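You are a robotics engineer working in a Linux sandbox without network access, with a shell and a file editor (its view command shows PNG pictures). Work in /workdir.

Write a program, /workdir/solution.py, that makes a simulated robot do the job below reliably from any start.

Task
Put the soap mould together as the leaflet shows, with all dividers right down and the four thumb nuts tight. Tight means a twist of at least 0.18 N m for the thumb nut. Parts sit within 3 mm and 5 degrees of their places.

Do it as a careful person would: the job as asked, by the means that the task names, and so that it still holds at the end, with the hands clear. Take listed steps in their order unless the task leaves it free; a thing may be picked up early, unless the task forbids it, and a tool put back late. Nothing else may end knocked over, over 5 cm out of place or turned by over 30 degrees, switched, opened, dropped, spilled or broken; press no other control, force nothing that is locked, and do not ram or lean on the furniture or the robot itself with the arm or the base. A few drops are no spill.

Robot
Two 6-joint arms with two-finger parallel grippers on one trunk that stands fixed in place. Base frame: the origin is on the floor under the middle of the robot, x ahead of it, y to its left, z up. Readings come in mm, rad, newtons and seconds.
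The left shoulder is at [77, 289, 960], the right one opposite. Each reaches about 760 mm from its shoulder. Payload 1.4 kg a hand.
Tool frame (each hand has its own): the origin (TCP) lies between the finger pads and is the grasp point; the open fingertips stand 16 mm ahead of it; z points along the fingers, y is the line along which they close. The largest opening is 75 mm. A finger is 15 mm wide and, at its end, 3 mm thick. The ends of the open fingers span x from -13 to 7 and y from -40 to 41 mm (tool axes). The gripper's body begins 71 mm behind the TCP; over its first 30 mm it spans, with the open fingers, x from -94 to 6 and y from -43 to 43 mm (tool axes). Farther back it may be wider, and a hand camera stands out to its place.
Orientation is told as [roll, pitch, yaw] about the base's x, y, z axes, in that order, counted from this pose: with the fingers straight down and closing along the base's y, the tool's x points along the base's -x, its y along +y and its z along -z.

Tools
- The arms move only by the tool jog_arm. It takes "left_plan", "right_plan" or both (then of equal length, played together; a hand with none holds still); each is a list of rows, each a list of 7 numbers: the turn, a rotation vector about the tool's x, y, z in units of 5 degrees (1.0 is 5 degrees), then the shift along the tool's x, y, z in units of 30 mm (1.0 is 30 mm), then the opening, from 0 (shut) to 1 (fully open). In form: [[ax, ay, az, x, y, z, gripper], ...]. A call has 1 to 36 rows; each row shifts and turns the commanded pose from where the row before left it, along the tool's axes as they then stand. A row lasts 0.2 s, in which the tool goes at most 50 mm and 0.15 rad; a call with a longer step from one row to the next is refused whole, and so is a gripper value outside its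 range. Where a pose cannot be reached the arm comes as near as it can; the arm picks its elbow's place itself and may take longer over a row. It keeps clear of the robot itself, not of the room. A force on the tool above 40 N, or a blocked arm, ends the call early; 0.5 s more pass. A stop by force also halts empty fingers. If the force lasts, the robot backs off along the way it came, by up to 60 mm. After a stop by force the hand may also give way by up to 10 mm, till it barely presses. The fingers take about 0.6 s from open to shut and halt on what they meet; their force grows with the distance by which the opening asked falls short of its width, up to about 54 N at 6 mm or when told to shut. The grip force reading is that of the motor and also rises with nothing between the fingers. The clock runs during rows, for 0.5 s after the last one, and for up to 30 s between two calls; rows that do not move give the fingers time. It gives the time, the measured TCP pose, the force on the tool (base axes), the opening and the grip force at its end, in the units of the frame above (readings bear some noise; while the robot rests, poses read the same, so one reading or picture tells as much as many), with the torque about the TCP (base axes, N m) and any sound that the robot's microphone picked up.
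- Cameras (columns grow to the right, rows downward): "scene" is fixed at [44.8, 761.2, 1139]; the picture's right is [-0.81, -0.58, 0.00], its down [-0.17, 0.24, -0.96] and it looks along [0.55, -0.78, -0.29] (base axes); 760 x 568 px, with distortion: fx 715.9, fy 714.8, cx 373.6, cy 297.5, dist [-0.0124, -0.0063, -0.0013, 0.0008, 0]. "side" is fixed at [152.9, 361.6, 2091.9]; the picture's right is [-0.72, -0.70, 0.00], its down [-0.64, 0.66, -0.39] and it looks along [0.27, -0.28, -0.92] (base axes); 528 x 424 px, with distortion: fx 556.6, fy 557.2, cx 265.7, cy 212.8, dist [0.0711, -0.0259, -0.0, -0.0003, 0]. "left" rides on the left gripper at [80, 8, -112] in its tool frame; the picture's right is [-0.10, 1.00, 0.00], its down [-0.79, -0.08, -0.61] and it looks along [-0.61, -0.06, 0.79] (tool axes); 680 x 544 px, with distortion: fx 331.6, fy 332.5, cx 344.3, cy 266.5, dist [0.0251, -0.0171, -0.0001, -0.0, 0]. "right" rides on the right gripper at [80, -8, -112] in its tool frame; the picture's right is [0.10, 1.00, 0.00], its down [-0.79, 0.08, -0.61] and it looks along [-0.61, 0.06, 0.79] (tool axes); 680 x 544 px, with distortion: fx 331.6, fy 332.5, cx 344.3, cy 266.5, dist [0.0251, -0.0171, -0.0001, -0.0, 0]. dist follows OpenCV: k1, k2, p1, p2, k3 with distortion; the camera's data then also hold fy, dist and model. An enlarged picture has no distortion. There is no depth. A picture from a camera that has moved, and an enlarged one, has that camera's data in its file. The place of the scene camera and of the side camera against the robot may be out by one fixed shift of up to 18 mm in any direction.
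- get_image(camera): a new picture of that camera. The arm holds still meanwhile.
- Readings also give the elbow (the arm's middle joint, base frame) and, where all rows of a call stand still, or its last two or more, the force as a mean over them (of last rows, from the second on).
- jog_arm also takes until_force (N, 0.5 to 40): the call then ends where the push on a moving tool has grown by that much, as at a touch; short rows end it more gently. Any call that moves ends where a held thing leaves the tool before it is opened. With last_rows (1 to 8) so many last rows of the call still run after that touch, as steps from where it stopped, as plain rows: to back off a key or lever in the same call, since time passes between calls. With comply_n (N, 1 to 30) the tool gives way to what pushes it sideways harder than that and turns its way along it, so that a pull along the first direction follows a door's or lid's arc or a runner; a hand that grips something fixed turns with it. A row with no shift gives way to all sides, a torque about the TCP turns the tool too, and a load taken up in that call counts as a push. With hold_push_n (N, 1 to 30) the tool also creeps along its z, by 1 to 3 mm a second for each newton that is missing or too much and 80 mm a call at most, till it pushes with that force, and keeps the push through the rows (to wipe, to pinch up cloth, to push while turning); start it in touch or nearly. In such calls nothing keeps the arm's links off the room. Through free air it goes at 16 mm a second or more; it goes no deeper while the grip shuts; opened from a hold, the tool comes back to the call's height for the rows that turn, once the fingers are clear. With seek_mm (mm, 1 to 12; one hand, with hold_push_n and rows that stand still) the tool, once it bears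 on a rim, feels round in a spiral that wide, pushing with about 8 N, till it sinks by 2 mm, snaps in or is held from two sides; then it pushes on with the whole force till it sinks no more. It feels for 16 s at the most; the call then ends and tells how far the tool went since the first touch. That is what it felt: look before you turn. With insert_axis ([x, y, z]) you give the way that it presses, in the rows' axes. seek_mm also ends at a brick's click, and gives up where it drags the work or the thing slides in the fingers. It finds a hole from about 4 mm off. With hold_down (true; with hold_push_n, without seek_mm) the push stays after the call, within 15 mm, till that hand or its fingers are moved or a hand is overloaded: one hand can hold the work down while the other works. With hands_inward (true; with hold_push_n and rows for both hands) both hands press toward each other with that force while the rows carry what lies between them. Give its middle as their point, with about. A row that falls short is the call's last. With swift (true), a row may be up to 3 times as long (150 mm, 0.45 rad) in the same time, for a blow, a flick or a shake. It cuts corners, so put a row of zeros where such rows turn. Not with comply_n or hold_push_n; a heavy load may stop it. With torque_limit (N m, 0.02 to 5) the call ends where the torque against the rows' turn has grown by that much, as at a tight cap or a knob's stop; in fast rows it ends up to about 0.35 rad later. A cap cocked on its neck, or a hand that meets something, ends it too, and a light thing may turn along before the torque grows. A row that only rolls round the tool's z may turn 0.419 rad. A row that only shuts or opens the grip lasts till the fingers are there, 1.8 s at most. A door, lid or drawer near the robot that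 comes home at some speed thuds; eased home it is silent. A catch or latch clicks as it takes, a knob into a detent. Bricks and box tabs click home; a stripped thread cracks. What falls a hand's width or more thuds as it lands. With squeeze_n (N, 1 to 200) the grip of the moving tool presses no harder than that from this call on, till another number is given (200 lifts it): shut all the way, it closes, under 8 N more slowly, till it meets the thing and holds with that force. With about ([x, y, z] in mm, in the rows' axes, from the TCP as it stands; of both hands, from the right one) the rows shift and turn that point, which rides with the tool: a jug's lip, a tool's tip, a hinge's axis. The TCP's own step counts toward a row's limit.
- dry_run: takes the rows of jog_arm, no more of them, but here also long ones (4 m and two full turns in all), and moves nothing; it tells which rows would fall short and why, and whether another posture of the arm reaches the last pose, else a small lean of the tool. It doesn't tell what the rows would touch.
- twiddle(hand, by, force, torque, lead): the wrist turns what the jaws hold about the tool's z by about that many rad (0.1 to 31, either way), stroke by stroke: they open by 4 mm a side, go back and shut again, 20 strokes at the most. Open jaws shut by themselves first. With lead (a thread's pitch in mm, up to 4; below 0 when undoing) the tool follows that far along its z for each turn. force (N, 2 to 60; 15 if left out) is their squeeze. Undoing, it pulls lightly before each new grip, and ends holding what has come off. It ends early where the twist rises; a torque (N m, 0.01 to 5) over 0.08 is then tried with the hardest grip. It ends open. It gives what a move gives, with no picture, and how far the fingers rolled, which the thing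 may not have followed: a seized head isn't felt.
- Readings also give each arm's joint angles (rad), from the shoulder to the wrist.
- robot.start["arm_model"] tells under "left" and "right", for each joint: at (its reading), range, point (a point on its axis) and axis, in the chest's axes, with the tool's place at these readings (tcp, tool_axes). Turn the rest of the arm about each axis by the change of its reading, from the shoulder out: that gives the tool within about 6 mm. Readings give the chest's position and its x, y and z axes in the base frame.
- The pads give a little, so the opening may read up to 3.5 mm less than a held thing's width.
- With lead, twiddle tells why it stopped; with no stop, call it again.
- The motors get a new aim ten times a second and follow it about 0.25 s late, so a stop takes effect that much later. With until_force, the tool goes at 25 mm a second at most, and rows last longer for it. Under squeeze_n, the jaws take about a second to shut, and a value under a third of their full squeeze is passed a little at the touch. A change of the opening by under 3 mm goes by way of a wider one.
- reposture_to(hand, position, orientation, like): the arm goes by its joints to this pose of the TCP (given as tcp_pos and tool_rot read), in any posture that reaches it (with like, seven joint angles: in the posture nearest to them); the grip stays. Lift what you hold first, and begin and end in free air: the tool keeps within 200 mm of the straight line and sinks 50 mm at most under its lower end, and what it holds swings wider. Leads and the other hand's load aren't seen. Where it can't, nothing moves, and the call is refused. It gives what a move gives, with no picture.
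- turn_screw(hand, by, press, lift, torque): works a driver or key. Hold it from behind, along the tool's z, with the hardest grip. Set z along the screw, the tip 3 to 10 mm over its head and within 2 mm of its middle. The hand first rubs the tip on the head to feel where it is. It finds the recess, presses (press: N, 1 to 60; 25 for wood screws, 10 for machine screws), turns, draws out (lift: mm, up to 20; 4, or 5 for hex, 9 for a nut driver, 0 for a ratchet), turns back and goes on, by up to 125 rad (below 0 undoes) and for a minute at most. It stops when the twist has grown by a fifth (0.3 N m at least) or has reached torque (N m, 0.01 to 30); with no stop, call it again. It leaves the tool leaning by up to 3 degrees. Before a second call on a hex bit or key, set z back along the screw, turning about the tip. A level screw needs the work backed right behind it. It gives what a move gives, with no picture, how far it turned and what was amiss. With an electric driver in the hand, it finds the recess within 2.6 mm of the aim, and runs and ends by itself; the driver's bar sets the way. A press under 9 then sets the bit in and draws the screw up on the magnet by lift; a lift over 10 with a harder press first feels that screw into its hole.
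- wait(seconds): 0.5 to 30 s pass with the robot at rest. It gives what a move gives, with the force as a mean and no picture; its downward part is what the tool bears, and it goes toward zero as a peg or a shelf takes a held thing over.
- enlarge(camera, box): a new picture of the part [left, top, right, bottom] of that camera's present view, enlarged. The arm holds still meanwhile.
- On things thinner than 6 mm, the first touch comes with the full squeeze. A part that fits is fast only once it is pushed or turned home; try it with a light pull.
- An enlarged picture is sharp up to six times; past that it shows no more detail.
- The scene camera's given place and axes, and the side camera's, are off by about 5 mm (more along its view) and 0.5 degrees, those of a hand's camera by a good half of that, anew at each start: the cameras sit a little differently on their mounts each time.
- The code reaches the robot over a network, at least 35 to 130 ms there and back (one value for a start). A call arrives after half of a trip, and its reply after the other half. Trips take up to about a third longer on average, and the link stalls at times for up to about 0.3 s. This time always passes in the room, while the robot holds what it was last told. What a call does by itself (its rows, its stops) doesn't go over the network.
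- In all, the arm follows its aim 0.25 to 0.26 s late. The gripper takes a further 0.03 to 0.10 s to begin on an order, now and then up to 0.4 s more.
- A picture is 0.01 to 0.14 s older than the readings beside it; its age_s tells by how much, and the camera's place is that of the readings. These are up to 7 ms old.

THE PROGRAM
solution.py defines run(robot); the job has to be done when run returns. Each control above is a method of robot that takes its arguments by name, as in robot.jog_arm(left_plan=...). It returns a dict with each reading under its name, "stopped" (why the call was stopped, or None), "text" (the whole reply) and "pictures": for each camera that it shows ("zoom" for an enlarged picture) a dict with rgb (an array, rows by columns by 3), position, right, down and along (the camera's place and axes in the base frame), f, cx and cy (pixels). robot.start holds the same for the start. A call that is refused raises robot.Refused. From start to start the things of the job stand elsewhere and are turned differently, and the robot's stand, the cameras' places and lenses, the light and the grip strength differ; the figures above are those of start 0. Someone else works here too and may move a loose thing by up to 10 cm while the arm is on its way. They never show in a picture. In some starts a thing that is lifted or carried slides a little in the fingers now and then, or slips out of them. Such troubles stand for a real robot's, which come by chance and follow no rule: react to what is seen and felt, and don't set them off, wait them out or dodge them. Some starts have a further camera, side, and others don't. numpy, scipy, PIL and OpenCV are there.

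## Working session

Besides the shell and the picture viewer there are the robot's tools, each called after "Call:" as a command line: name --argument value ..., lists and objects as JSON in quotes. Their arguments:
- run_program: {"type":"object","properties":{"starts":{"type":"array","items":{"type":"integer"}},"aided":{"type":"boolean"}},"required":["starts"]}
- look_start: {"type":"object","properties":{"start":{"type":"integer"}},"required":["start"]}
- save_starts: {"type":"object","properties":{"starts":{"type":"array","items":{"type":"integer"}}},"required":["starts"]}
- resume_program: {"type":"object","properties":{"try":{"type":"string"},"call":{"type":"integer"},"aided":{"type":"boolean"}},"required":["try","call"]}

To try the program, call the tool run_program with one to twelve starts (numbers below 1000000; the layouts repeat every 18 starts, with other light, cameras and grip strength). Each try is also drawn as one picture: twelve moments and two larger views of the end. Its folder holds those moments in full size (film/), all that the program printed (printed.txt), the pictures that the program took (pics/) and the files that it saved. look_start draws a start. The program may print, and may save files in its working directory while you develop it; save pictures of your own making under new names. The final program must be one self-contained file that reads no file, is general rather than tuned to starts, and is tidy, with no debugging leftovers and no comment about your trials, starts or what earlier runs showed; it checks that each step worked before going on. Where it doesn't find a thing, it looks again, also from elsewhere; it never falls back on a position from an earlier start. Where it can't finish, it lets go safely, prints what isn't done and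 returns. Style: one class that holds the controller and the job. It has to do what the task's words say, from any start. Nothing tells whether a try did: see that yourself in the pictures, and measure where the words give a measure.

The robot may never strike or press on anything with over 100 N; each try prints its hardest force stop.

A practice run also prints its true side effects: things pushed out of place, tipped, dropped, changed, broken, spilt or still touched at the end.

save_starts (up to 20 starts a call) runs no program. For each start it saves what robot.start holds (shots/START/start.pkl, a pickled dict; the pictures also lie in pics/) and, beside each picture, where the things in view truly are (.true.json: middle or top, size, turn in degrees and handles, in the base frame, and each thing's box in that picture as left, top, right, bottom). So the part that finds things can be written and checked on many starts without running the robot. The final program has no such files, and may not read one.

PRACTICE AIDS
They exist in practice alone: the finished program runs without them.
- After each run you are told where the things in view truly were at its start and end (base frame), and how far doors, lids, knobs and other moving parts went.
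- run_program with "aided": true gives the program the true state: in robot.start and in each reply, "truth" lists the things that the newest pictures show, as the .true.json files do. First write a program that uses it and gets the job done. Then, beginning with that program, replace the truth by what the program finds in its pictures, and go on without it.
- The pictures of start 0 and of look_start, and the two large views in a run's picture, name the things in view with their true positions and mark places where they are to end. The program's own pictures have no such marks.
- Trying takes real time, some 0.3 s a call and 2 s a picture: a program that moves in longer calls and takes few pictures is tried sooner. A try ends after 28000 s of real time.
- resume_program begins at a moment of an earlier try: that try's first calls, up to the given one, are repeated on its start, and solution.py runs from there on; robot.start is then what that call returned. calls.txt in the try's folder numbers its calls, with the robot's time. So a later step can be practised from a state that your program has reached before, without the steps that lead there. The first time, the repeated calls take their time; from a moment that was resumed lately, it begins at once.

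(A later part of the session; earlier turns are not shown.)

```bash
cd /workdir; cat src/60_survey.py src/70_base.py src/80_planning.py
```

```text
    # ------------------------------------------------------------------------ looking

    def look(self, arm, points=None, parts=None):
        """Takes a picture and refines the estimate by it."""
        view = self.photograph(arm, points)
        self.interpret([view], parts)
        return view

    def interpret(self, views, parts=None):
        """Fits the parts to views of one moment; notes in each how well it bears each part out."""
        for view in views:
            self.note_tint(view)
        parts, before = [part for part in parts or self.parts if part.known], self.snapshot()

        def attempt(fitted, shaken=(), slid=None, slide=None):
            self.restore(before)
            for node in shaken:
                self.shake(node)
            if slid:
                slid.T = stepped(slid.T, slide)
                self.loosen(slid, [1.5, 0, 1.5, 0, 0.03, 0])
            found = self.fit(views, fitted)
            seen = {part: self.agreement(found, part) for part in fitted}
            each = [{part: self.agreement([edges for edges in found if edges.view is view], part)
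                     for part in fitted} for view in views]
            return Record(total=sum(share * count for share, count in seen.values()), seen=seen,
                          each=each, state=self.snapshot(), how=(shaken, slid, slide))

        def better(old, new, doubtful):
            margin = 0.06 * min(old.seen[part][1] for part in doubtful) + 0.01 * old.total
            return new if new.total > old.total + margin else old

        best = attempt(parts)
        poor = [part for part, (share, count) in best.seen.items() if share < 0.72 and count > 20]
        if poor:
            loose = [part for part in poor if not part.done and part.parent not in self.arms]
            best = better(best, attempt(parts, [*loose, self.ground, *[view.arm for view in views]]), poor)
        for index, view in enumerate(views):
            held = self.other(view.arm).holding
            if held in parts and best.each[index][held][0] < 0.72:
                slides = [np.r_[x, 0, z, 0, tilt, 0] for x, z, tilt in SLIDES]
                best = better(best, max((attempt(parts, best.how[0], held, slide) for slide in slides),
                                        key=lambda each: each.total), [held])
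        self.restore(best.state)
        sound = [part for part, (share, count) in best.seen.items() if share > 0.45 or count < 12]
        if len(sound) < len(parts):
            attempt(sound, *best.how)
        for part, (share, count) in best.seen.items():
            part.doubted = share < 0.35 and count > 40 or part.doubted and (share < 0.8 or count < 20)
            if part in self.kit and part.parent is self.ground and share > 0.6 and abs(part.evidence) < 40:
                self.weigh_flip(views[0], part)
        for view, view.seen in zip(views, best.each):
            self.note('look', view.arm, view, best.how)

    def shake(self, node):
        """Allows for a larger error than usual."""
        if node in self.arms:
            self.loosen(node, np.r_[np.zeros(18), 3 * WOBBLE, np.zeros(3)])
        else:
            self.loosen(node, [4, 4, 3, 0.04, 0.04, 0.03] if node in self.kit else [4, 4, 0, 0, 0, 0.015])

    def survey(self, outlooks, thorough=False):
        """Looks over the table with both hands and searches for all that isn't known."""
        views = []
        for index in outlooks:
            for arm in self.arms:
                arm.opening = 0
            self.travel_both({arm: OUTLOOKS[index] for arm in self.arms})
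            for arm in self.arms:
                if arm.anchored and self.base.known:
                    views.append(self.keep(self.look(arm)))
                else:
                    view = self.photograph(arm)
                    arm.anchored |= self.find_base(view)
                    views += [self.keep(view)] if arm.anchored else []
            if len(views) > 3 and self.base.known and not self.board.known:
                self.find_board(views)
                for view in views:
                    self.note_tint(view)
        for part in sorted(self.kit, key=lambda part: SEARCH_ORDER.index(part.name)):
            if not part.known and self.board.known:
                self.find_part(part, views, thorough)
        self.drop_views()
        return views

    def park(self, *arms):
        arms = [arm for arm in arms if abs(arm.q - PARKED).max() > 0.1]
        if arms:
            self.travel_both({arm: PARKED for arm in arms})

    # ------------------------------------------------------------------------ drawing the base near

    def base_astray(self):
        """Whether the bare base stands too far off, or too askew, for both arms to work on it."""
        aside, back, _ = self.relative(self.base, self.board)[:3, 3]
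        askew = wrapped(heading(self.relative(self.base, self.board)), np.pi)
        return not any(part.done for part in self.kit) and self.drawings < 3 and (
            abs(aside) > 45 or abs(back + self.base_inset()) > 15 or abs(askew) > 0.12)

    def base_inset(self):
        """How far from the board's middle toward the robot the base should stand."""
        return np.clip(self.pose(self.board)[0, 3] - 400, 20, 75)

    def base_ways(self):
        """Ways to slide the base to where both arms reach it, as lists of its poses, best first."""
        board, start, ways = self.pose(self.board), self.pose(self.base), []
        cloud = np.vstack([carry(self.pose(part), part.shape.skin) for part in self.parts
                           if part.known and part is not self.base and not part.done]
                          + [carry(board, LEAFLET)])
        cloud = cloud[cloud[:, 2] < BOARD + 40]
        outline = np.array([[(-140, -100, -99), (140, 100, 99)]])
        for aside, half in itertools.product(range(-30, 31, 10), (0, np.pi)):
            goal = board @ frame((aside, -self.base_inset(), PLATE), turn(Z, half))
            swing = wrapped(heading(goal) - heading(start))
            if abs(swing) < 2:
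                count = 1.5 * max(np.linalg.norm(goal[:3, 3] - start[:3, 3]), 146 * abs(swing)) / 12
                poses = [frame(start[:3, 3] + share * (goal[:3, 3] - start[:3, 3]),
                               turn(Z, share * swing) @ start[:3, :3]) for share in eased(count)]
                gaps = [min(15, box_distance(carry(inverse(pose), cloud), outline)) for pose in poses]
                ways.append((abs(goal[1, 3]) / 5 + abs(swing) - min(gaps) - gaps[-1], poses))
        return [poses for _, poses in sorted(ways, key=lambda way: way[0])]

    def stud_way(self, arm, stud, poses, cloud):
        """The hand's poses that hold a stud while the base takes the given poses, or None."""
        tips = [carry(pose, [*stud, STUD_TOP - 10]) for pose in [self.pose(self.base), *poses]]
        outward = tips[0] - arm.links[0]
        for lean in np.radians((0, 10, 20, 30, 40)):
            rotation = turn(Z, np.arctan2(outward[1], outward[0])) @ turn(Y, -lean) @ DOWN
            tools = [frame(tip - 6 * rotation[:, 2], rotation) for tip in tips]
            above = tools[0] @ frame(-45 * Z)
            if (self.strain(arm, above, *tools) < 1.2
                    and all(self.clearance(tool, 20, cloud) > 5 for tool in tools[::4])):
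                return Record(cost=lean, tools=tools, above=above, stud=stud)
        return None

    def draw_base(self):
        """Slides the base near and square, with each hand on one of its studs."""
        self.drawings += 1
        clouds = {arm: self.obstacles(arm, [self.base], False) for arm in self.arms}
        for poses in self.base_ways():
            ways = [[self.stud_way(arm, stud, poses, clouds[arm]) for stud in STUDS] for arm in self.arms]
            pairs = [(left, right) for left, right in itertools.product(*ways) if left and right
                     and min(a[1, 3] - b[1, 3] for a, b in zip(left.tools, right.tools)) > 150]
            if pairs:
                break
        else:
            raise Setback('the base cannot be reached')
        pair = dict(zip(self.arms, min(pairs, key=lambda pair: pair[0].cost + pair[1].cost)))
        on_base = {arm: inverse(self.pose(self.base)) @ way.tools[0] for arm, way in pair.items()}
        for arm in self.arms:
            arm.opening = 26
            self.travel(arm, pair[arm].above)
            if self.look(arm).seen[self.base][0] < 0.5:
                self.base.known = False
                raise Setback('the base is not where it was')
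        for arm in self.arms:
            self.line(arm, self.pose(self.base) @ on_base[arm])
            arm.opening = 0
        self.send({arm: [arm.aim] * 2 for arm in self.arms}, squeeze_n=18)
        self.note('studs', self.left.width, self.right.width)
        held = all(2 < arm.width < 8 for arm in self.arms)
        if held:
            studs = {arm: inverse(arm.T) @ self.pose(self.base) @ [*pair[arm].stud, 0, 1] for arm in self.arms}
            paths = {arm: [self.joints(arm, tool) for tool in pair[arm].tools[1:]] for arm in self.arms}
            self.follow(paths)
            self.send({arm: np.linspace(arm.aim, arm.aim + np.clip(paths[arm][-1] - arm.q, -0.06, 0.06), 4)
                       for arm in self.arms})
            left, right = (arm.T[:3, :3] @ studs[arm][:3] + arm.T[:3, 3] for arm in self.arms)
            seen, modelled = left - right, pair[self.left].stud - pair[self.right].stud
            rotation = turn(Z, np.arctan2(seen[1], seen[0]) - np.arctan2(modelled[1], modelled[0]))
            centre = (left + right) / 2 - rotation[:, :2] @ (pair[self.left].stud + pair[self.right].stud) / 2
            self.put(self.base, self.ground, frame([*centre[:2], self.pose(self.base)[2, 3]], rotation),
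                     [4, 4, 0.3, 0.001, 0.001, 0.03])
        for arm in self.arms:
            arm.opening = 26
        self.send({arm: [self.slack_aim(arm)] * 2 for arm in self.arms})
        self.follow({arm: self.straight(arm, arm.T @ frame(-40 * Z), 20) for arm in self.arms})
        for arm in self.arms:
            self.look(arm)


    # ------------------------------------------------------------------------ planning

    def opening_for(self, tool, width, cloud):
        """The opening with which the hand can come to this pose and leave it, or None."""
        for gap in (9, 6, 4):
            if all(self.clearance(tool @ frame(-back * Z), width + 2 * gap, cloud) > 2
                   for back in (0, 20, 45)):
                return min(width + 2 * gap, OPENING)
        return None

    def reach(self, arm, tools, rise):
        """The cost of coming down to tool poses from a height and of backing off from them."""
        costs = self.strain(arm, tools, tools @ frame(-45 * Z), shifted(tools, rise * Z))
        return np.where(tools[..., 2, 2] < -0.5, costs, np.inf)

    def placing_costs(self, arm, part, place, tools):
        """For each hold, the cost of fitting the part in its place and the symmetry it takes."""
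        if part.name == 'nut':
            return self.screwing_costs(arm, place, tools)
        goals = self.pose(self.base) @ place @ np.array(SYMMETRIES[part.name])
        costs = 1.5 * self.reach(arm, goals[:, None] @ tools, STAGES[part.name][0].lifts.mean() + 20)
        return costs.min(0), goals[costs.argmin(0)]

    def endings(self, part, place):
        """For each arm, the cost of each hold for fitting the part; infinite where it can't."""
        holds, endings = HOLDS[part.name], {}
        for arm in self.arms:
            cloud = self.obstacles(arm, [part], False)
            costs, goals = self.placing_costs(arm, part, place, holds.tools)
            endings[arm] = np.full(len(costs), np.inf)
            for index in cheapest(costs + holds.costs, 200):
                if self.clearance(goals[index] @ holds.tools[index], holds.widths[index] + 12, cloud) > 2:
                    endings[arm][index] = costs[index] + holds.costs[index]
        return endings

    def takes(self, arm, part, onward, count):
        """The best ways to pick the part up, given what each hold costs afterwards."""
        holds, cloud, found = HOLDS[part.name], self.obstacles(arm, [part], False), []
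        tools = self.pose(part) @ holds.rolled
        costs = self.reach(arm, tools, 36) + 4 * abs(holds.rolls) + onward[:, None]
        costs += self.racked(part) * (holds.rolls != 0)
        for index, roll in cheapest(costs, 400):
            if all(take.index != index for take in found):
                width = holds.widths[index] + 14 * abs(holds.rolls[roll])
                opening = self.opening_for(tools[index, roll], width, cloud)
                if opening:
                    found.append(Record(arm=arm, part=part, index=index, cost=costs[index, roll],
                                        on_part=holds.rolled[index, roll], roll=holds.rolls[roll],
                                        hold=holds.tools[index], width=holds.widths[index],
                                        opening=opening, direct=False, origin=self.pose(part)))
            if len(found) == count:
                break
        return found

    def spots(self, part):
        """Free and level poses on the board or the bare base where the part can wait upright."""
        cloud, size, poses = self.obstacles(self.left, [part], False), part.shape.size, []
        centres = carry(self.pose(self.board), np.mgrid[-330:331:30, -120:61:30, 0:1].reshape(3, -1).T)
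        if all(other.name == 'end' for other in self.kit if other.done):
            on_base = carry(self.pose(self.base), np.mgrid[-70:71:35, -40:41:40, 0:1].reshape(3, -1).T)
            centres = np.vstack([centres, on_base])
        feet, around = (corners(-reach, reach)[::2] for reach in (0.35 * size + 5, 0.5 * size + 12))
        for centre in centres:
            near = cloud[np.linalg.norm(cloud - centre, axis=1) < size[0] / 2 + 60]
            for angle in np.radians(np.arange(0, 360, 30)):
                pose = self.pose(self.base) @ frame(rotation=turn(Z, angle))
                pose[:3, 3] = centre + size[2] / 2 * Z
                if (np.all(abs(self.floor(carry(pose, feet)) - centre[2]) < 2)
                        and np.all(self.floor(carry(pose, around)) < centre[2] + 2)
                        and box_distance(carry(inverse(pose), near), part.shape.bounds[None]) > 14):
                    poses.append(pose)
        return np.array(poses).reshape(-1, 4, 4)

    def stopover(self, take, spots, endings):
        """The best spot to leave the part for a better hold, as (cost, pose, opening), or None."""
        holds, cloud = HOLDS[take.part.name], self.obstacles(take.arm, [take.part], False)
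        if take.part.name != 'nut':
            spots = (spots[:, None] @ np.array(SYMMETRIES[take.part.name])).reshape(-1, 4, 4)
        seconds = [(arm, index) for arm in self.arms for index in cheapest(endings[arm], 24)]
        costs = np.array([endings[arm][index] + self.reach(arm, spots @ holds.tools[index], 30)
                          for arm, index in seconds]).reshape(len(seconds), len(spots))
        costs = costs + self.reach(take.arm, spots @ take.hold, 30)
        for second, spot in cheapest(costs, 60):
            index = seconds[second][1]
            opening = self.opening_for(spots[spot] @ take.hold, take.width, cloud)
            if opening and self.opening_for(spots[spot] @ holds.tools[index], holds.widths[index], cloud):
                return costs[second, spot], spots[spot], opening
        return None

    def meeting(self, take, endings):
        """The best way to pass the part to the other hand, as (cost, pose, its take), or None."""
        holds, giver, taker = HOLDS[take.part.name], take.arm, self.other(take.arm)
        later = np.where(holds.tools[:, 2, 2] < -0.6, REGRIP + 1 + holds.costs, np.inf)
        onward, poses, options = np.minimum(endings[taker], later), MEETINGS @ inverse(take.hold), []
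        offers = self.strain(giver, MEETINGS, MEETINGS @ frame(-45 * Z)) + 1 + MEETINGS[:, 2, 2]
        poses, offers = poses[offers < np.inf], offers[offers < np.inf]
        fingers = carry(take.hold, hand_skin(take.width + 6))
        for index in cheapest(onward, 300):
            tool, width = holds.tools[index], holds.widths[index]
            if all(hand_gap(carry(inverse(tool @ frame(-back * Z)), fingers), width + 16) > room
                   for back, room in ((0, 4), (25, 8), (50, 8))):
                costs = offers + self.strain(taker, poses @ tool, poses @ tool @ frame(-50 * Z))
                for spot in cheapest(costs, 8):
                    if self.arms_apart({giver: poses[spot] @ take.hold, taker: poses[spot] @ tool}):
                        options.append((costs[spot] + onward[index], poses[spot], Record(
                            arm=taker, part=take.part, hold=tool, width=width, opening=width + 16,
                            direct=endings[taker][index] <= later[index], origin=None)))
                        break
            if len(options) == 6:
                break
        return min(options, key=lambda option: option[0], default=None)

    def arms_apart(self, tools):
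        """Whether the arms keep to their sides, and clear of all below, with the hands at these poses."""
        links = [chain(arm.side, joints_for(arm.side, tool))[1][2:5] for arm, tool in tools.items()]
        gap = np.linalg.norm(links[0][:, None] - links[1], axis=2).min()
        sides = sum(arm.side * points[2, 1] for arm, points in zip(tools, links))
        return gap > 170 and sides > 100 and min(points[:, 2].min() for points in links) > BOARD + 140

    def plan(self, parts, place):
        """The best way to pick up one of the parts: for its place, a stop on the way or a handover."""
        endings, holds = self.endings(parts[0], place), HOLDS[parts[0].name]
        options = [take for part in parts for arm in self.arms
                   for take in self.takes(arm, part, endings[arm], 1)]
        for take in options:
            take.direct = True
        for part in parts:
            if min([take.cost for take in options], default=np.inf) > REGRIP:
                spots = self.spots(part)
                for take in [take for arm in self.arms
                             for take in self.takes(arm, part, REGRIP + holds.costs / 2, 5)]:
                    stop = self.stopover(take, spots, endings)
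                    take.cost += stop[0] if stop else np.inf
                    options.append(take)
        if all(take.cost == np.inf for take in options):
            for take in [take for part in parts for arm in self.arms
                         for take in self.takes(arm, part, REGRIP + holds.costs / 3, 10)]:
                meeting = self.meeting(take, endings)
                take.cost += meeting[0] if meeting else np.inf
                options.append(take)
        best = min(options, key=lambda take: take.cost, default=None)
        return best if best and best.cost < np.inf else None
```

```bash
cd /workdir; cat src/85_handling.py src/86_fitting.py
```

```text
    # ------------------------------------------------------------------------ picking up and putting down

    def confirm(self, arm, part):
        """Looks whether a part still lies as it did; if not, it is searched for in the same picture."""
        pose, nut = self.pose(part), part.name == 'nut'
        self.loosen(part, [2, 2, 1, 0.05, 0.05, 0] if nut else [0.7, 0.7, 0.2, 0.01, 0.003, 0.01])
        view = self.look(arm, pose[:3, 3] + corners((-45, -45, 0), (45, 45, 0)) if nut else None)
        share, count = self.reconsider(part, view) if nut else view.seen[part]
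        if share < 0.55 or count < 10:
            part.known = False
            self.find_part(part, [self.look(arm)], True)
            raise Setback('the %s is not where it was' % part.name)
        part.doubted = False
        if self.pose(part)[:3, 2] @ pose[:3, 2] < 0.9:
            raise Setback('the %s lies otherwise than it seemed to' % part.name)

    def reconsider(self, nut, view):
        """Tries every way in which a nut may rest on a close view; gives how well the best agrees."""
        pose = self.pose(nut)
        floor = self.floor(pose[:3, 3])[0]
        trials = [self.trial(nut, [view], each) for each in [pose, *resting('nut', *pose[:2, 3], floor)]]
        self.note('reconsider', np.array([trial.merit for trial in trials]), np.array([np.degrees(np.arccos(trial.pose[2, 2])) for trial in trials]).astype(int))
        best = max(trials, key=lambda trial: trial.merit)
        if best.merit < trials[0].merit + 0.03 or best.pose[:3, 2] @ trials[0].pose[:3, 2] > 0.97:
            best = trials[0]
        self.restart(nut, best.pose)
        if best.pose[2, 2] > 0.99 and abs(best.pose[2, 3] - floor - 8.5) < 4:
            level = frame([*best.pose[:2, 3], floor + 8.5], turn(Z, heading(best.pose)))
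            self.impose(nut, None, level, [9, 9, 0.4, 0.01, 0.01, 1])
        nut.evidence = 99
        return self.agreement(self.fit([view], [nut]), nut)

    def in_hand(self, arm, pose, slide, swivel):
        """Sets the held part's pose, which the pads fix but for a slide and a turn between them."""
        part, closing = arm.holding, np.eye(3)[abs(pose[1, :3]).argmax()]
        spread = np.r_[np.where(closing, 0.5, slide), np.where(closing, swivel, 0.02)]
        if part.name == 'nut':
            spread = np.r_[[min(slide, 1.5)] * 3, swivel, swivel, 0.001]
        self.put(part, arm, arm.T @ pose, spread)

    def check_hold(self, arm):
        if abs(arm.width - arm.take.width) > (3 if arm.take.width < 8 else 4.5):
            raise Setback('the %s has slipped' % arm.holding.name)

    def racked(self, part):
        pegs = carry(inverse(self.pose(part)) @ self.pose(self.board), [(x, y, 10) for x, y in PEGS])
        return self.pose(part)[2, 2] ** 2 > 0.9 and box_distance(pegs, part.shape.bounds[None]) < 9

    def unrack(self, arm, pose):
        """Frees a bar held askew, which would jam if lifted: raises one end, then draws it out."""
        part, cloud, start = arm.holding, self.obstacles(arm, [self.board]), arm.T
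        length, _, height = part.shape.size
        ways = []
        for along in (pose[:3, 0], -pose[:3, 0]):
            heel = frame(pose[:3, 3] - length / 2 * along - height / 2 * Z)
            tilted = heel @ frame(rotation=turn(np.cross(along, Z), 0.19)) @ inverse(heel) @ start
            drawn = shifted(tilted, 62 * along)
            gap = self.clearance(drawn, arm.width, cloud, (part.shape, inverse(start) @ shifted(pose, 8 * Z)))
            ways.append((self.strain(arm, tilted, drawn, shifted(drawn, 30 * Z)) - min(gap, 5), tilted, drawn))
        _, tilted, drawn = min(ways, key=lambda way: way[0])
        self.line(arm, tilted, 6)
        self.line(arm, drawn, 8)

    def grasp(self, take, goal, squeeze=200, askew=0.0):
        """Goes in from a hover, shuts the fingers and tells whether they met the part."""
        arm = take.arm
        self.line(arm, goal, 8, learn=0.6)
        self.grip(arm, 0, squeeze)
        self.note('gripped', arm.width, step_between(goal, arm.T))
        if not max(-4.5, 2 - take.width) < arm.width - take.width < 3 + 20 * askew:
            self.withdraw(arm, take.opening)
            return False
        arm.holding, arm.take = take.part, take
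        self.in_hand(arm, shifted(inverse(take.hold), step_between(arm.T, goal)[:3] * [1, 0, 1]), 2.5, 0.05)
        return True

    def pick(self, take):
        arm, part = take.arm, take.part
        self.park(self.other(arm))
        arm.opening = take.opening
        self.travel(arm, self.pose(part) @ take.on_part @ frame(-45 * Z))
        self.confirm(arm, part)
        pose, jammed = self.pose(part), take.roll and self.racked(part)
        if not self.grasp(take, pose @ take.on_part, 5 if jammed else 200, abs(take.roll)):
            part.known = False
            raise Setback('the hand missed the %s' % part.name)
        rise, part.place, part.done = 36 if part.place is None else 66, None, False
        if jammed:
            self.unrack(arm, pose)
        self.rise(arm, rise)
        if jammed:
            self.grip(arm, 0, 200)
        self.loosen(self.ground, [1, 1, 0, 0, 0, 0.002])
        self.check_hold(arm)

    def rise(self, arm, height):
        """Lifts the hand, drawing it in as far as the arm's reach asks for."""
        inward = unit((arm.links[0] - arm.T[:3, 3]) * [1, 1, 0])
        goals = [shifted(arm.T, height * (Z + share * inward)) for share in (0, 0.3, 0.7, 1.5)]
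        self.line(arm, next((goal for goal in goals if self.strain(arm, goal) < np.inf), goals[0]), 12)

    def withdraw(self, arm, opening):
        arm.holding = None
        self.grip(arm, min(opening, OPENING))
        self.line(arm, arm.T @ frame(-45 * Z), 14)

    def set_down(self, arm, spot, opening):
        part = arm.holding
        self.travel(arm, shifted(spot, 28 * Z) @ inverse(part.T))
        self.check_hold(arm)
        self.line(arm, shifted(spot, -2 * Z) @ inverse(part.T), 7)
        pose = frame([*self.pose(part)[:2, 3], spot[2, 3]], spot[:3, :3])
        self.put(part, self.ground, pose, [4, 2, 0.5, 0.01, 0.01, 0.03])
        self.withdraw(arm, opening)
        self.confirm(arm, part)

    def hand_over(self, giver, pose, take):
        """Offers the held part at a pose in the air, where the other hand takes it."""
        part, taker = giver.holding, take.arm
        self.travel(giver, pose @ inverse(part.T))
        taker.opening = take.opening
        self.travel(taker, self.pose(part) @ take.hold @ frame(-50 * Z))
        self.check_hold(giver)
        self.in_hand(giver, part.T, 4, 0.07)
        share, count = self.look(taker, parts=[part]).seen[part]
        self.look(giver, parts=[part])
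        self.save('offer')
        if share < 0.45 or count < 8 or not self.grasp(take, self.pose(part) @ take.hold):
            raise Setback('the %s could not be handed over' % part.name)
        self.withdraw(giver, giver.width + 12)
        self.park(giver)
        self.check_hold(taker)

    # ------------------------------------------------------------------------ fitting a part

    def watch(self, arm, point):
        """Posts a free hand so that its camera sees a point past the working hand."""
        cloud = self.obstacles(arm)
        cloud = np.vstack([cloud, cloud[cloud[:, 2] > BOARD + 80] - 45 * Z])
        for away, lean, azimuth in itertools.product((150, 190, 240, 300), (0.6, 0.8, 1.0), (0.8, 1.05, 1.3)):
            pose = frame(point, turn(Z, -arm.side * azimuth) @ turn(Y, -lean) @ DOWN) @ frame(-away * Z)
            if self.strain(arm, pose) < 1 and self.clearance(pose, 0, cloud) > 20:
                arm.opening = 0
                self.travel(arm, pose)
                return [arm]
        return []

    def feet(self, part, pose):
        """The two ends of a part's lower edge."""
        length, _, height = part.shape.size
        return carry(pose, [(way * (length / 2 - 3), 0, -height / 2) for way in (1, -1)])

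    def target(self, part):
        """Where a part has to go, given where the parts that guide it truly stand on the base."""
        guides = [other for other in self.kit if other.done and other.name == GUIDES.get(part.name)]
        feet = self.feet(part, part.place)
        for guide in guides:
            near = np.linalg.norm(feet - guide.place[:3, 3], axis=1).argmin()
            feet[near] = carry(guide.T @ inverse(guide.place), feet[near])
        along = feet[0] - feet[1]
        return self.pose(self.base) @ frame([*feet.mean(0)[:2], part.place[2, 3]],
                                            turn(Z, np.arctan2(along[1], along[0])))

    def offsets(self, part):
        """How far each foot is from its place: along the part, across it and upward."""
        target = self.target(part)
        return (self.feet(part, self.pose(part)) - self.feet(part, target)) @ target[:3, :3]

    def poised(self, part, step, aside=np.zeros(3)):
        """The hand's pose at a stage of the held part's way in, a little aside as given."""
        length, _, height = part.shape.size
        rotation = turn(Z, (aside[1] - aside[2]) / length) @ turn(Y, (step.lifts[1] - step.lifts[0]) / length)
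        sole = frame((step.along + aside[0], aside[1:].mean(), step.lifts.mean() - height / 2), rotation)
        return self.target(part) @ sole @ frame(height / 2 * Z) @ inverse(part.T)

    def lower(self, arm, step, speeds, aside=np.zeros(3), **options):
        """Takes the held part to a stage; gives its offsets by the readings."""
        part = arm.holding
        self.follow({arm: self.descent(arm, self.poised(part, step, aside), *speeds)}, **options)
        self.note('lowered', step.lifts, aside, self.offsets(part).round(1).tolist())
        self.check_hold(arm)
        return self.offsets(part)

    def mould(self):
        """The base and all that is on it, after allowing for a shift by a touch."""
        parts = [part for part in self.kit if part.known and part.parent is self.base]
        self.loosen(self.base, [0.3, 0.3, 0, 0, 0, 0.002])
        for part in parts:
            self.loosen(part, np.multiply([0.1, 0.1, 0.02, 0.001, 0, 0.0005], part.name != 'nut'))
        return [self.base, *parts]

    def examine(self, part, eyes):
        """Looks at a part and the mould with the given hands; tells how well the part is borne out."""
        reach = part.shape.corners * (5 if part.name == 'nut' else 1.2)
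        bounds = np.vstack([carry(pose, reach) for pose in (self.pose(part), self.target(part))])
        if part.name != 'nut':
            bounds = np.vstack([bounds, carry(self.pose(self.base), self.base.shape.corners)])
        views = [self.photograph(eye, bounds) for eye in eyes]
        self.interpret(views, [*{part: 0, **dict.fromkeys(self.mould())}])
        self.note('seen', self.offsets(part).round(1).tolist(), step_between(inverse(part.parent.take.hold) if part.parent in self.arms else part.place, part.T))
        self.check_mould([view.seen for view in views])
        return max(view.seen[part][0] for view in views)

    def inspect(self, arm, eyes, slide=0.6, swivel=0.02):
        """Gives the held part's offsets, allowing for a slide and a swivel in the fingers."""
        part = arm.holding
        self.check_hold(arm)
        self.in_hand(arm, part.T, slide, swivel)
        if self.examine(part, eyes) < 0.45:
            arm.take.direct = False
            raise Setback('the %s has turned in the fingers' % part.name)
        return self.offsets(part)

    def check_mould(self, seen):
        marks = np.array([mark for each in seen for part, mark in each.items()
                          if self.base in (part, part.parent)])
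        if marks[:, 0] @ marks[:, 1] < 0.4 * marks[:, 1].sum():
            self.base.known = False
            raise Setback('the base is not where it was')

    @staticmethod
    def chance_at(step, errors):
        """How likely a part passes a stage with these errors."""
        return 0.5 - 0.5 * np.tanh((np.linalg.norm(errors * step.matters, axis=-1) - 1.3) / 0.7)

    def best_aside(self, step, weights):
        """Where to aim, given how likely each of the pictures' possible errors is by now."""
        mean = -weights @ BIASES / weights.sum()
        asides = np.where(step.matters > 0, np.vstack([mean, -BIASES[:150]]), mean)
        return asides[(self.chance_at(step, asides[:, None] + BIASES) @ weights).argmax()]

    def sound(self, arm, gate):
        """Takes the distance of a nut that has caught, which its camera can't tell, from its height."""
        nut, pose = arm.holding, self.pose(arm.holding)
        sight = unit(pose[:3, 3] - self.pose(arm.camera)[:3, 3])
        excess = self.offsets(nut)[:, 2].mean() - gate
        excess -= np.clip(excess, -1.2, 0)
        nut.T = inverse(arm.T) @ shifted(pose, np.clip(excess / max(-sight[2], 0.3), -3, 4) * sight)
        return self.offsets(nut)

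    def feel_way(self, arm, eyes):
        """Lowers the held part stage by stage; where it catches, lifts it and tries a little aside."""
        part, weights = arm.holding, np.ones(len(BIASES))
        for back, step in zip(STAGES[part.name], STAGES[part.name][1:]):
            entering, enough = step.lifts < step.gate, step.gate - (1.7 if part.name == 'nut' else 3)
            for attempt in itertools.count():
                aside = self.best_aside(step, weights)
                if attempt:
                    self.lower(arm, back, (3, 3), aside + attempt / 3 * step.along * X)
                offsets = self.lower(arm, step, (1.7, 1.3), aside + attempt / 3 * step.along * X)
                if offsets[entering, 2].max() > enough - 1.2:
                    self.press(arm, 3.5)
                    offsets = self.offsets(part)
                    self.note('pressed', offsets.round(1).tolist())
                if attempt or offsets[entering, 2].max() > enough - 1.2:
                    offsets = self.inspect(arm, eyes)
                entered = offsets[entering, 2].max() < enough and abs(offsets[:, :2]).max() < 4.5
                if part.name == 'nut' and not entered:
                    offsets = self.sound(arm, step.gate)
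                chances = self.chance_at(step, BIASES + [offsets[0, 0], *offsets[:, 1]])
                weights *= 0.1 + (chances if entered else 1 - chances)
                if entered:
                    break
                self.save('caught')
                if attempt == 6:
                    raise Setback('the %s does not go in' % part.name)

    def engage(self, arm, place, goal):
        """Brings the held part over its place and into its guides; gives the hands that watch."""
        part, first = arm.holding, STAGES[arm.holding.name][0]
        turned = inverse(goal) @ self.pose(self.base) @ place
        self.attach(part, arm, turned)
        part.place, arm.take.hold = place, inverse(turned) @ arm.take.hold
        self.travel(arm, shifted(self.poised(part, first), 19 * Z))
        focus = self.target(part)[:3, 3] + (first.gate + 10) * Z
        eyes = [arm] + (self.watch(self.other(arm), focus) if part.name != 'nut' else [])
        self.inspect(arm, eyes, 4, 0.07)
        self.lower(arm, first, (4, 1.2), learn=0.8)
        self.inspect(arm, eyes, 0.6, 0.01)
        self.feel_way(arm, eyes)
        return eyes

    def seat(self, arm, eyes):
        """Presses the held bar right down, lets go of it and checks how it sits."""
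        part = arm.holding
        outward = self.pose(self.base)[:3, :3] @ (unit(part.place[:3, 3] * [1, 1, 0]) + X * (part.name != 'end'))
        if self.lower(arm, stage(0, (16, 16)), (5, 4))[:, 2].max() > 23:
            raise Setback('the %s sticks' % part.name)
        for depth in (-5, -12):
            offsets = self.lower(arm, stage(0, (depth, depth)), (6, 2),
                                 force=1.2 * outward * (part.name != 'short divider'))
            if offsets[:, 2].max() < 1.8 or self.inspect(arm, eyes)[:, 2].max() < 1.8:
                break
        self.attach(part, self.base)
        self.withdraw(arm, arm.take.width + 14)
        self.loosen(part, [0.7, 0.7, 0.7, 0.01, 0.007, 0.007])
        part.done = any(self.examine(part, some) > 0.5 and self.sits(part) for some in ([arm], eyes))
        if not part.done:
            raise Setback('the %s does not sit right' % part.name)
        self.impose(part, self.base, part.place, [0.6, 0.6, 0.2, 0.008, 0.002, 0.005])

    def sits(self, part):
        """Whether a bar is right down between its guides, which leave it no room to be off."""
        offsets, step = self.offsets(part), step_between(part.place, part.T)
        return offsets[:, 2].max() < 2 and abs(offsets).max() < 3.5 and np.linalg.norm(step[3:]) < 0.1
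```

```bash
cd /workdir; cat src/87_nuts.py src/90_job.py dev/common.py dev/full.py; cat tools/sumlog.py
```

```text
    # ------------------------------------------------------------------------ the nuts

    def stroke_angles(self, arm, seat, tools):
        """For holds of a nut on its seat: the turns about the stud, and which of them a stroke spans."""
        outward = seat[:3, 3] - arm.links[0]
        middle = np.arctan2(outward[1], outward[0]) - heading(seat) - np.arctan2(-tools[:, 1, 0], -tools[:, 0, 0])
        angles = middle[:, None] + np.linspace(2.1, -2.1, 43)
        turns = np.tile(np.eye(4), (*angles.shape, 1, 1))
        turns[..., :3, :3] = Rotation.from_rotvec(angles.reshape(-1, 1) * Z).as_matrix().reshape(*angles.shape, 3, 3)
        poses = seat @ turns @ tools[:, None]
        free = self.strain(arm, poses, shifted(poses, 12 * Z)) < 1.1
        free[:, 21] &= self.reach(arm, poses[:, 21], 45) < 1.1
        return angles, np.c_[np.cumprod(free[:, 21::-1], 1)[:, :0:-1], np.cumprod(free[:, 21:], 1)] > 0

    def screwing_costs(self, arm, place, tools):
        seat = self.pose(self.base) @ place
        angles, spanned = self.stroke_angles(arm, seat, tools)
        costs = np.where(spanned.sum(1) > 14, 30 / (spanned.sum(1) + 1), np.inf)
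        return costs, np.array([seat @ frame(rotation=turn(Z, angle)) for angle in angles[:, 21]])

    @staticmethod
    def lift_of(nut):
        return nut.T[2, 3] - nut.place[2, 3]

    def swing(self, arm, nut, hold, start, end, speed, sinking=0.0, **options):
        """Works the fingers, then turns the hand about a nut from one angle to another."""
        seat = self.pose(self.base) @ nut.place @ frame(self.lift_of(nut) * Z)
        count = abs(end - start) / speed
        shares = np.interp(np.linspace(0, count + 2, int(count) + 4)[1:], [0, 1.5, count + 0.5, count + 2],
                           [0, 0.5, max(count - 0.5, 0.5), max(count, 1)]) / max(count, 1)
        poses = [seat @ frame(-share * sinking * Z, turn(Z, start + share * (end - start))) @ hold
                 for share in shares]
        self.follow({arm: [self.joints(arm, pose) for pose in poses]}, pause=True, **options)

    def look_at_nut(self, arm, nut):
        """Measures how high a nut is on its stud."""
        seat = self.pose(self.base) @ nut.place
        self.put(nut, self.base, shifted(seat, self.lift_of(nut) * Z), [0.3, 0.3, 2, 0.02, 0.02, 0.001])
        self.loosen(self.base, [1.5, 1.5, 0, 0, 0, 0.008])
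        seen = self.look(arm, carry(seat, corners((-60, -60, -40), (60, 60, 45))), self.mould()).seen
        self.note('nut', self.lift_of(nut), seen[nut], self.pose(self.base)[:2, 3], heading(self.pose(self.base)))
        if seen[nut][0] < 0.4 or self.lift_of(nut) > 7.5:
            nut.known, nut.place = False, None
            raise Setback('the nut is not on its stud')

    def tighten(self, arm, nut, hold, angle):
        """Turns a seated nut on with a firm grip; tells whether it came to resist enough.

        The same turn with open fingers first tells how much of the torque read is friction.
        """
        readings = []
        for step in range(-3, 10):
            arm.opening = NUT_OPENING * (step < 0)
            self.swing(arm, nut, hold, angle - 0.06 * step, angle - 0.06 * (step + 1), 0.06, squeeze_n=200)
            readings.append(self.reply[arm.name + '_wrist_torque'][2])
            twist = np.mean(readings[-3:]) - np.clip(np.mean(readings[:3]), 0.08, 0.2)
            self.note('tighten', readings[-1], round(twist, 2), arm.width, round(heading(self.relative(arm, self.base) @ inverse(hold)), 3), (1000 * (arm.aim - arm.q)).round())
            if twist > TIGHT or step > 2 and twist < 0.08:
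                break
        self.grip(arm, 0)
        self.grip(arm, NUT_OPENING)
        return twist > TIGHT - 0.03

    def screw(self, arm, nut):
        """Runs a nut down its stud with a grip so light that it slips at the seat, then tightens it."""
        holds, seat = HOLDS['nut'], self.pose(self.base) @ nut.place
        endings = self.endings(nut, nut.place)[arm]
        if endings.min() == np.inf:
            raise Setback('the stud is out of reach')
        hold = holds.tools[endings.argmin()]
        angles, spanned = self.stroke_angles(arm, seat, hold[None])
        first, last = angles[spanned][[0, -1]]
        middle, sinking = np.clip(angles[0, 21], last + 0.65, first - 0.3), (first - last) / (2 * np.pi)
        angle = middle + wrapped(heading(inverse(seat) @ arm.T @ inverse(hold)) - middle)
        squeeze = 8
        for _ in range(8):
            before = self.lift_of(nut)
            for _ in range(int(np.clip(before / sinking + 1.4, 1, 6))):
                arm.opening = NUT_OPENING
                self.swing(arm, nut, hold, angle, first, 0.38, swift=True)
                arm.opening, angle, sunk = 0, last, np.clip(self.lift_of(nut), 0, sinking)
                self.swing(arm, nut, hold, first, last, 0.36, sunk, swift=True, squeeze_n=squeeze,
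                           force=-1.5 * (before > 5) * Z)
                self.note('stroke', arm.width, self.reply[arm.name + '_wrist_torque'][2], (self.relative(arm, self.base) @ inverse(hold))[:3, 3] - nut.T[:3, 3])
                nut.T = shifted(nut.T, -sunk * Z)
            arm.opening, angle = NUT_OPENING, middle + 0.3
            self.swing(arm, nut, hold, last, angle, 0.3, swift=True)
            self.regain(arm)
            self.look_at_nut(arm, nut)
            stalled = self.lift_of(nut) > before - 0.25
            if self.lift_of(nut) < (3.2 if stalled else 0.2):
                nut.done = self.tighten(arm, nut, hold, middle)
                angle = middle + wrapped(heading(inverse(seat) @ arm.T @ inverse(hold)) - middle)
                if nut.done:
                    break
            squeeze = 14 if stalled else 8
        self.withdraw(arm, NUT_OPENING)
        if not nut.done:
            raise Setback('a nut does not get tight')

    def return_to_nut(self, nut):
        """Brings a hand down around a nut that is on its stud already; gives that hand."""
        endings = self.endings(nut, nut.place)
        arm = min(self.arms, key=lambda arm: endings[arm].min())
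        hold = HOLDS['nut'].tools[endings[arm].argmin()]
        turned = inverse(self.pose(self.base)) @ self.screwing_costs(arm, nut.place, hold[None])[1][0]
        self.park(self.other(arm))
        arm.opening = NUT_OPENING + 6
        self.travel(arm, shifted(self.pose(self.base) @ turned, 40 * Z) @ hold)
        self.look_at_nut(arm, nut)
        self.line(arm, shifted(self.pose(self.base) @ turned, self.lift_of(nut) * Z) @ hold, 8)
        return arm

    # ------------------------------------------------------------------------ the job

    def install(self, arm, place, goal):
        part = arm.holding
        watchers = self.engage(arm, place, goal)
        if part.name != 'nut':
            return self.seat(arm, watchers)
        self.park(self.other(arm))
        self.attach(part, self.base)
        arm.holding = None
        self.grip(arm, NUT_OPENING)
        self.save('onstud')
        endings = self.endings(part, place)
        if endings[arm].min() < endings[self.other(arm)].min() + 0.8:
            self.screw(arm, part)
        else:
            self.withdraw(arm, NUT_OPENING)

    def deliver(self, arm, place):
        """Brings the held part to its place, or to where it can be taken with a better hold."""
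        part, take = arm.holding, arm.take
        take.hold = inverse(part.T)
        cost, goal = self.placing_costs(arm, part, place, take.hold[None])
        if take.direct and cost[0] < np.inf:
            return self.install(arm, place, goal[0])
        self.park(self.other(arm))
        part.place, endings = None, self.endings(part, place)
        stop = self.stopover(take, self.spots(part), endings)
        if stop:
            return self.set_down(arm, *stop[1:])
        meeting = self.meeting(take, endings)
        if meeting:
            return self.hand_over(arm, *meeting[1:])
        self.put_back(arm)

    def put_back(self, arm):
        """Lays the held part on a free spot, or where it came from, and lets go."""
        part, cloud = arm.holding, self.obstacles(arm, other_arm=False)
        self.park(self.other(arm))
        spots, hold = self.spots(part), inverse(part.T)
        if arm.take.origin is not None:
            spots = np.vstack([spots, arm.take.origin[None]])
        for index in cheapest(self.reach(arm, spots @ hold, 30), 60):
            opening = self.opening_for(spots[index] @ hold, arm.width, cloud)
            if opening:
                return self.set_down(arm, spots[index], opening)
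        raise Setback('there is no room for the %s' % part.name)

    def next_place(self):
        """The kind of part that the leaflet asks for next and its place, or None."""
        for kind, places in PLACES.items():
            free = [place for place in places if not any(part.done and part.place is place for part in self.kit)]
            if free:
                return kind, min(free, key=lambda place: carry(self.pose(self.base), place[:3, 3]) @ [-0.1, 1, 0])
        return None

    def search(self, kind):
        """Looks again, each time from other outlooks, for whatever is missing or in doubt."""
        for part in self.kit:
            if part.doubted and not part.done:
                part.known = part.doubted = False
        self.survey(SEARCHES[self.searches % len(SEARCHES)], kind == 'nut')
        self.searches += 1
        self.show()

    def advance(self):
        """Does the next thing that the job asks for; tells whether there was one."""
        if self.next_place() is None:
            return False
        kind, place = self.next_place()
        parts = [part for part in self.kit if part.name == kind and part.known and not part.done]
        missing = [part for part in self.kit if not part.done and (part.doubted or not part.known)
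                   and (part.name != 'nut' or kind == 'nut')]
        holder = next((arm for arm in self.arms if arm.holding), None)
        started = [part for part in parts if kind == 'nut' and part.place is not None]
        if holder and self.base.known and holder.holding.name == kind:
            self.deliver(holder, place)
        elif holder:
            self.put_back(holder)
        elif not (self.base.known and self.board.known and parts) or missing and self.searches < 1 + (kind == 'end'):
            if self.searches > 5:
                raise Setback('the %s cannot be found' % (kind if self.board.known else 'base'))
            self.search(kind)
        elif self.base_astray():
            self.draw_base()
        elif started:
            self.screw(self.return_to_nut(started[0]), started[0])
        else:
            take = self.plan(parts, place)
            if take is None:
                for part in parts:
                    part.doubted, self.searches = True, 0
                raise Setback('the %s cannot be reached' % kind)
            self.note('plan', kind, take.arm, take.direct, round(take.cost, 1), take.roll, (take.hold @ [0, 0, 8, 1])[:3], np.arcsin(take.hold[0, 2]))
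            self.pick(take)
            self.searches = 0
        return True

    def recover(self):
        """Gets the hands free of the work after a setback, and notes what they have lost."""
        self.drop_views()
        for arm in self.arms:
            part = arm.holding
            if part and abs(arm.width - arm.take.width) > 3:
                self.restart(part, self.pose(part))
                part.known, part.place, arm.holding = False, None, None
            if not arm.holding and arm.opening == 0 and arm.width > 2:
                self.grip(arm, min(arm.width + 12, OPENING))
            if arm.T[2, 3] < BOARD + 120:
                self.rise(arm, min(60, BOARD + 130 - arm.T[2, 3]))

    def run(self):
        setbacks = 0
        while setbacks < PATIENCE:
            try:
                if not self.advance():
                    break
                self.save('step')
            except (Setback, self.robot.Refused) as setback:
                print('Setback:', setback)
                self.note('SETBACK', setback)
                setbacks += 1
                with contextlib.suppress(Setback, self.robot.Refused):
                    self.recover()
                self.save('setback')
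        self.finish()

    def finish(self):
        """Lets go of everything, takes the hands away and tells what isn't done."""
        for arm in self.arms:
            with contextlib.suppress(Setback, self.robot.Refused):
                if arm.holding:
                    self.put_back(arm)
        with contextlib.suppress(Setback, self.robot.Refused):
            self.recover()
            self.park(*self.arms)
        undone = [part.name for part in self.kit if not part.done]
        print('Not in place: ' + ', '.join(undone) if undone else 'The mould is assembled and its nuts are tight.')


def run(robot):
    MouldAssembler(robot).run()
import pickle, os, time, traceback, sys
np.set_printoptions(suppress=True, linewidth=220, precision=2, legacy='1.25')
class Tap:
    """counts calls"""
    def __init__(s, robot, n=0): s.r=robot; s.n=n; s.start=robot.start; s.Refused=robot.Refused; s.log=[]
    def __getattr__(s, k):
        f=getattr(s.r,k)
        def g(**a):
            r=f(**a); s.n+=1; pickle.dump((s.n,k,a,{x:y for x,y in r.items() if x!='pictures'}),REPLIES);REPLIES.flush(); s.t=r.get('time_s',getattr(s,'t',0))
            if 'leant' in r['text'] or 'sound' in r['text'] or 'heard' in r['text']:
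                for l in r['text'].split('\n'):
                    if 'leant' in l or 'sound' in l or 'heard' in l: L('   !!',s.n,l[:200])
            return r
        return g
FOLLOWS=[];REPLIES=open('replies.pkl','wb') if os.path.exists('calls.txt') or 'runs' in os.getcwd() else None
LOG=open('log.txt','w')
def L(*a): print(*a,file=LOG,flush=True)
def overlay(a,v,sc=1):
    im=v.rgb[:,:,::-1].copy();so=a.solids()
    for b in [p for p in a.parts if p.known]:
        s=a.edges_in(v,b,so)
        if s is None: continue
        for p,t,k in zip(s.spots,s.tangents,s.bold): cv2.line(im,tuple(((p-t)*16).astype(int).tolist()),tuple(((p+t)*16).astype(int).tolist()),(0,255,0) if k else(255,0,255),1,cv2.LINE_AA,4)
    return im
class Dev(MouldAssembler):
    def note(self, what, *a):
        n=self.robot.n;t=self.reply['time_s']
        if what=='look':
            arm,v,how=a;cv2.imwrite('o%04d_%s.jpg'%(n,arm.name[0]),overlay(self,v),[1,88])
            L(n,t,'look',arm.name,' '.join('%s %.2f/%d'%(p.name[:2],*s) for p,s in v.seen.items() if s[1]>12 and (s[0]<.75 or p.parent in self.arms or p is self.base)),*(['SHAKEN']+[x.name for x in how[0]] if how[0] else []),*(['SLID',how[2]] if how[1] else []))
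        elif what=='follow':
            arm,path,start,learn=a;last=path[-1]-path[len(path)//2]
            FOLLOWS.append(dict(n=n,side=arm.side,path=np.array(path),start=start,q=arm.q,aim=arm.aim,lag=arm.lag.copy(),learn=learn,hold=arm.holding and arm.holding.name))
            try: d=chain(arm.side,path[-1])[0][:3,3]-chain(arm.side,arm.q)[0][:3,3]
            except: d=0
            L(n,t,'  go',arm.name[0],len(path),np.round((path[-1]-arm.q)*1e3).astype(int),np.round(last*1e3).astype(int),d.round(1))
        else: L(n,t,what,*[getattr(x,'name',x) if isinstance(x,Record) else x for x in a])
    def save(self, tag=''):
        d={k:v for k,v in vars(self).items() if k not in('robot','reply')}
        def enc(x):
            return x
        class P(pickle.Pickler):
            def persistent_id(s,o):
                if o is Record: return 'R'
                for k,sh in SHAPES.items():
                    if o is sh: return 'S'+k
        with open('state%04d.pkl'%self.robot.n,'wb') as f: P(f).dump(d)
        pickle.dump(FOLLOWS,open('follows.pkl','wb'));L(self.robot.n,'saved',tag)
    @classmethod
    def load(cls, robot, path):
        class U(pickle.Unpickler):
            def persistent_load(s,k): return Record if k=='R' else SHAPES[k[1:]]
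        a=cls.__new__(cls);vars(a).update(U(open(path,'rb')).load());a.robot=Tap(robot,int(path[-8:-4]));a.reply=robot.start
        for p in a.kit:
            if p.place is not None: p.place=min(PLACES[p.name],key=lambda q:abs(q-p.place).sum())
        for p in a.parts: vars(p).setdefault('doubted',False)
        vars(a).setdefault('searches',0);vars(a).setdefault('drawings',0)
        if 0: a.intended=min(sum(PLACES.values(),[]),key=lambda q:abs(q-a.intended).sum())
        if 'left_tcp_pos' in robot.start: a.read(robot.start)
        return a
    def show(self):
        for p in self.parts:
            T=self.pose(p);L('  ',p.name,p.known,T[:3,3].round(1),np.degrees(Rotation.from_matrix(T[:3,:3]).as_euler('xyz')).round(1),round(getattr(p,'evidence',0),1),'DONE'*bool(p.done))
def steps(a,until,limit=3):
    bad=0
    while bad<limit and not until(a):
        try:
            if not a.advance(): break
            a.save('step')
        except Setback as e:
            L('SETBACK',e);print('setback',a.robot.n,e);bad+=1;a.save('setback')
    a.show();print('calls',a.robot.n)
PATIENCE=8
class Capped(Dev):
    def advance(self):
        if self.reply['time_s']>1700: L('TIME CAP');return False
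        return super().advance()
def run(robot):
    a=Capped(Tap(robot))
    try: a.run()
    except Exception:
        L(traceback.format_exc());print(traceback.format_exc()[-900:])
    a.show();print('calls',a.robot.n)
import sys,glob,re
for r in sys.argv[1:]:
    d=glob.glob('/workdir/runs/'+r.replace('_','_start'))[0];print('==',r);caught=0;t0=0;looks=0;strokes=0;tw=[];rel=''
    for l in open(d+'/log.txt'):
        w=l.split()
        if len(w)<3: continue
        if w[1]=='saved':
            caught+=w[2]=='caught'
            if w[2] in('step','setback'):
                print('   %s t=%.0f (+%.0f) caught %d looks %d'%(w[0],t,t-t0,caught,looks),'strokes %d'%strokes if strokes else '',tw or '',rel);t0=t;caught=looks=strokes=0;tw=[];rel=''
            continue
        try: t=float(w[1])
        except ValueError: 
            if w[0]=='!!': print(l.strip()[:150])
            continue
        looks+=w[2]=='look';strokes+=w[2]=='stroke'
        if w[2]=='seen': rel=l[l.index('[['):l.index(']]')+2]
        if w[2]=='tighten': tw=[w[3],w[4]]
        if w[2] in('plan','SETBACK','found'): print(re.sub(r'(\.\d\d)\d+',r'\1',' '.join(w))[:130])
```

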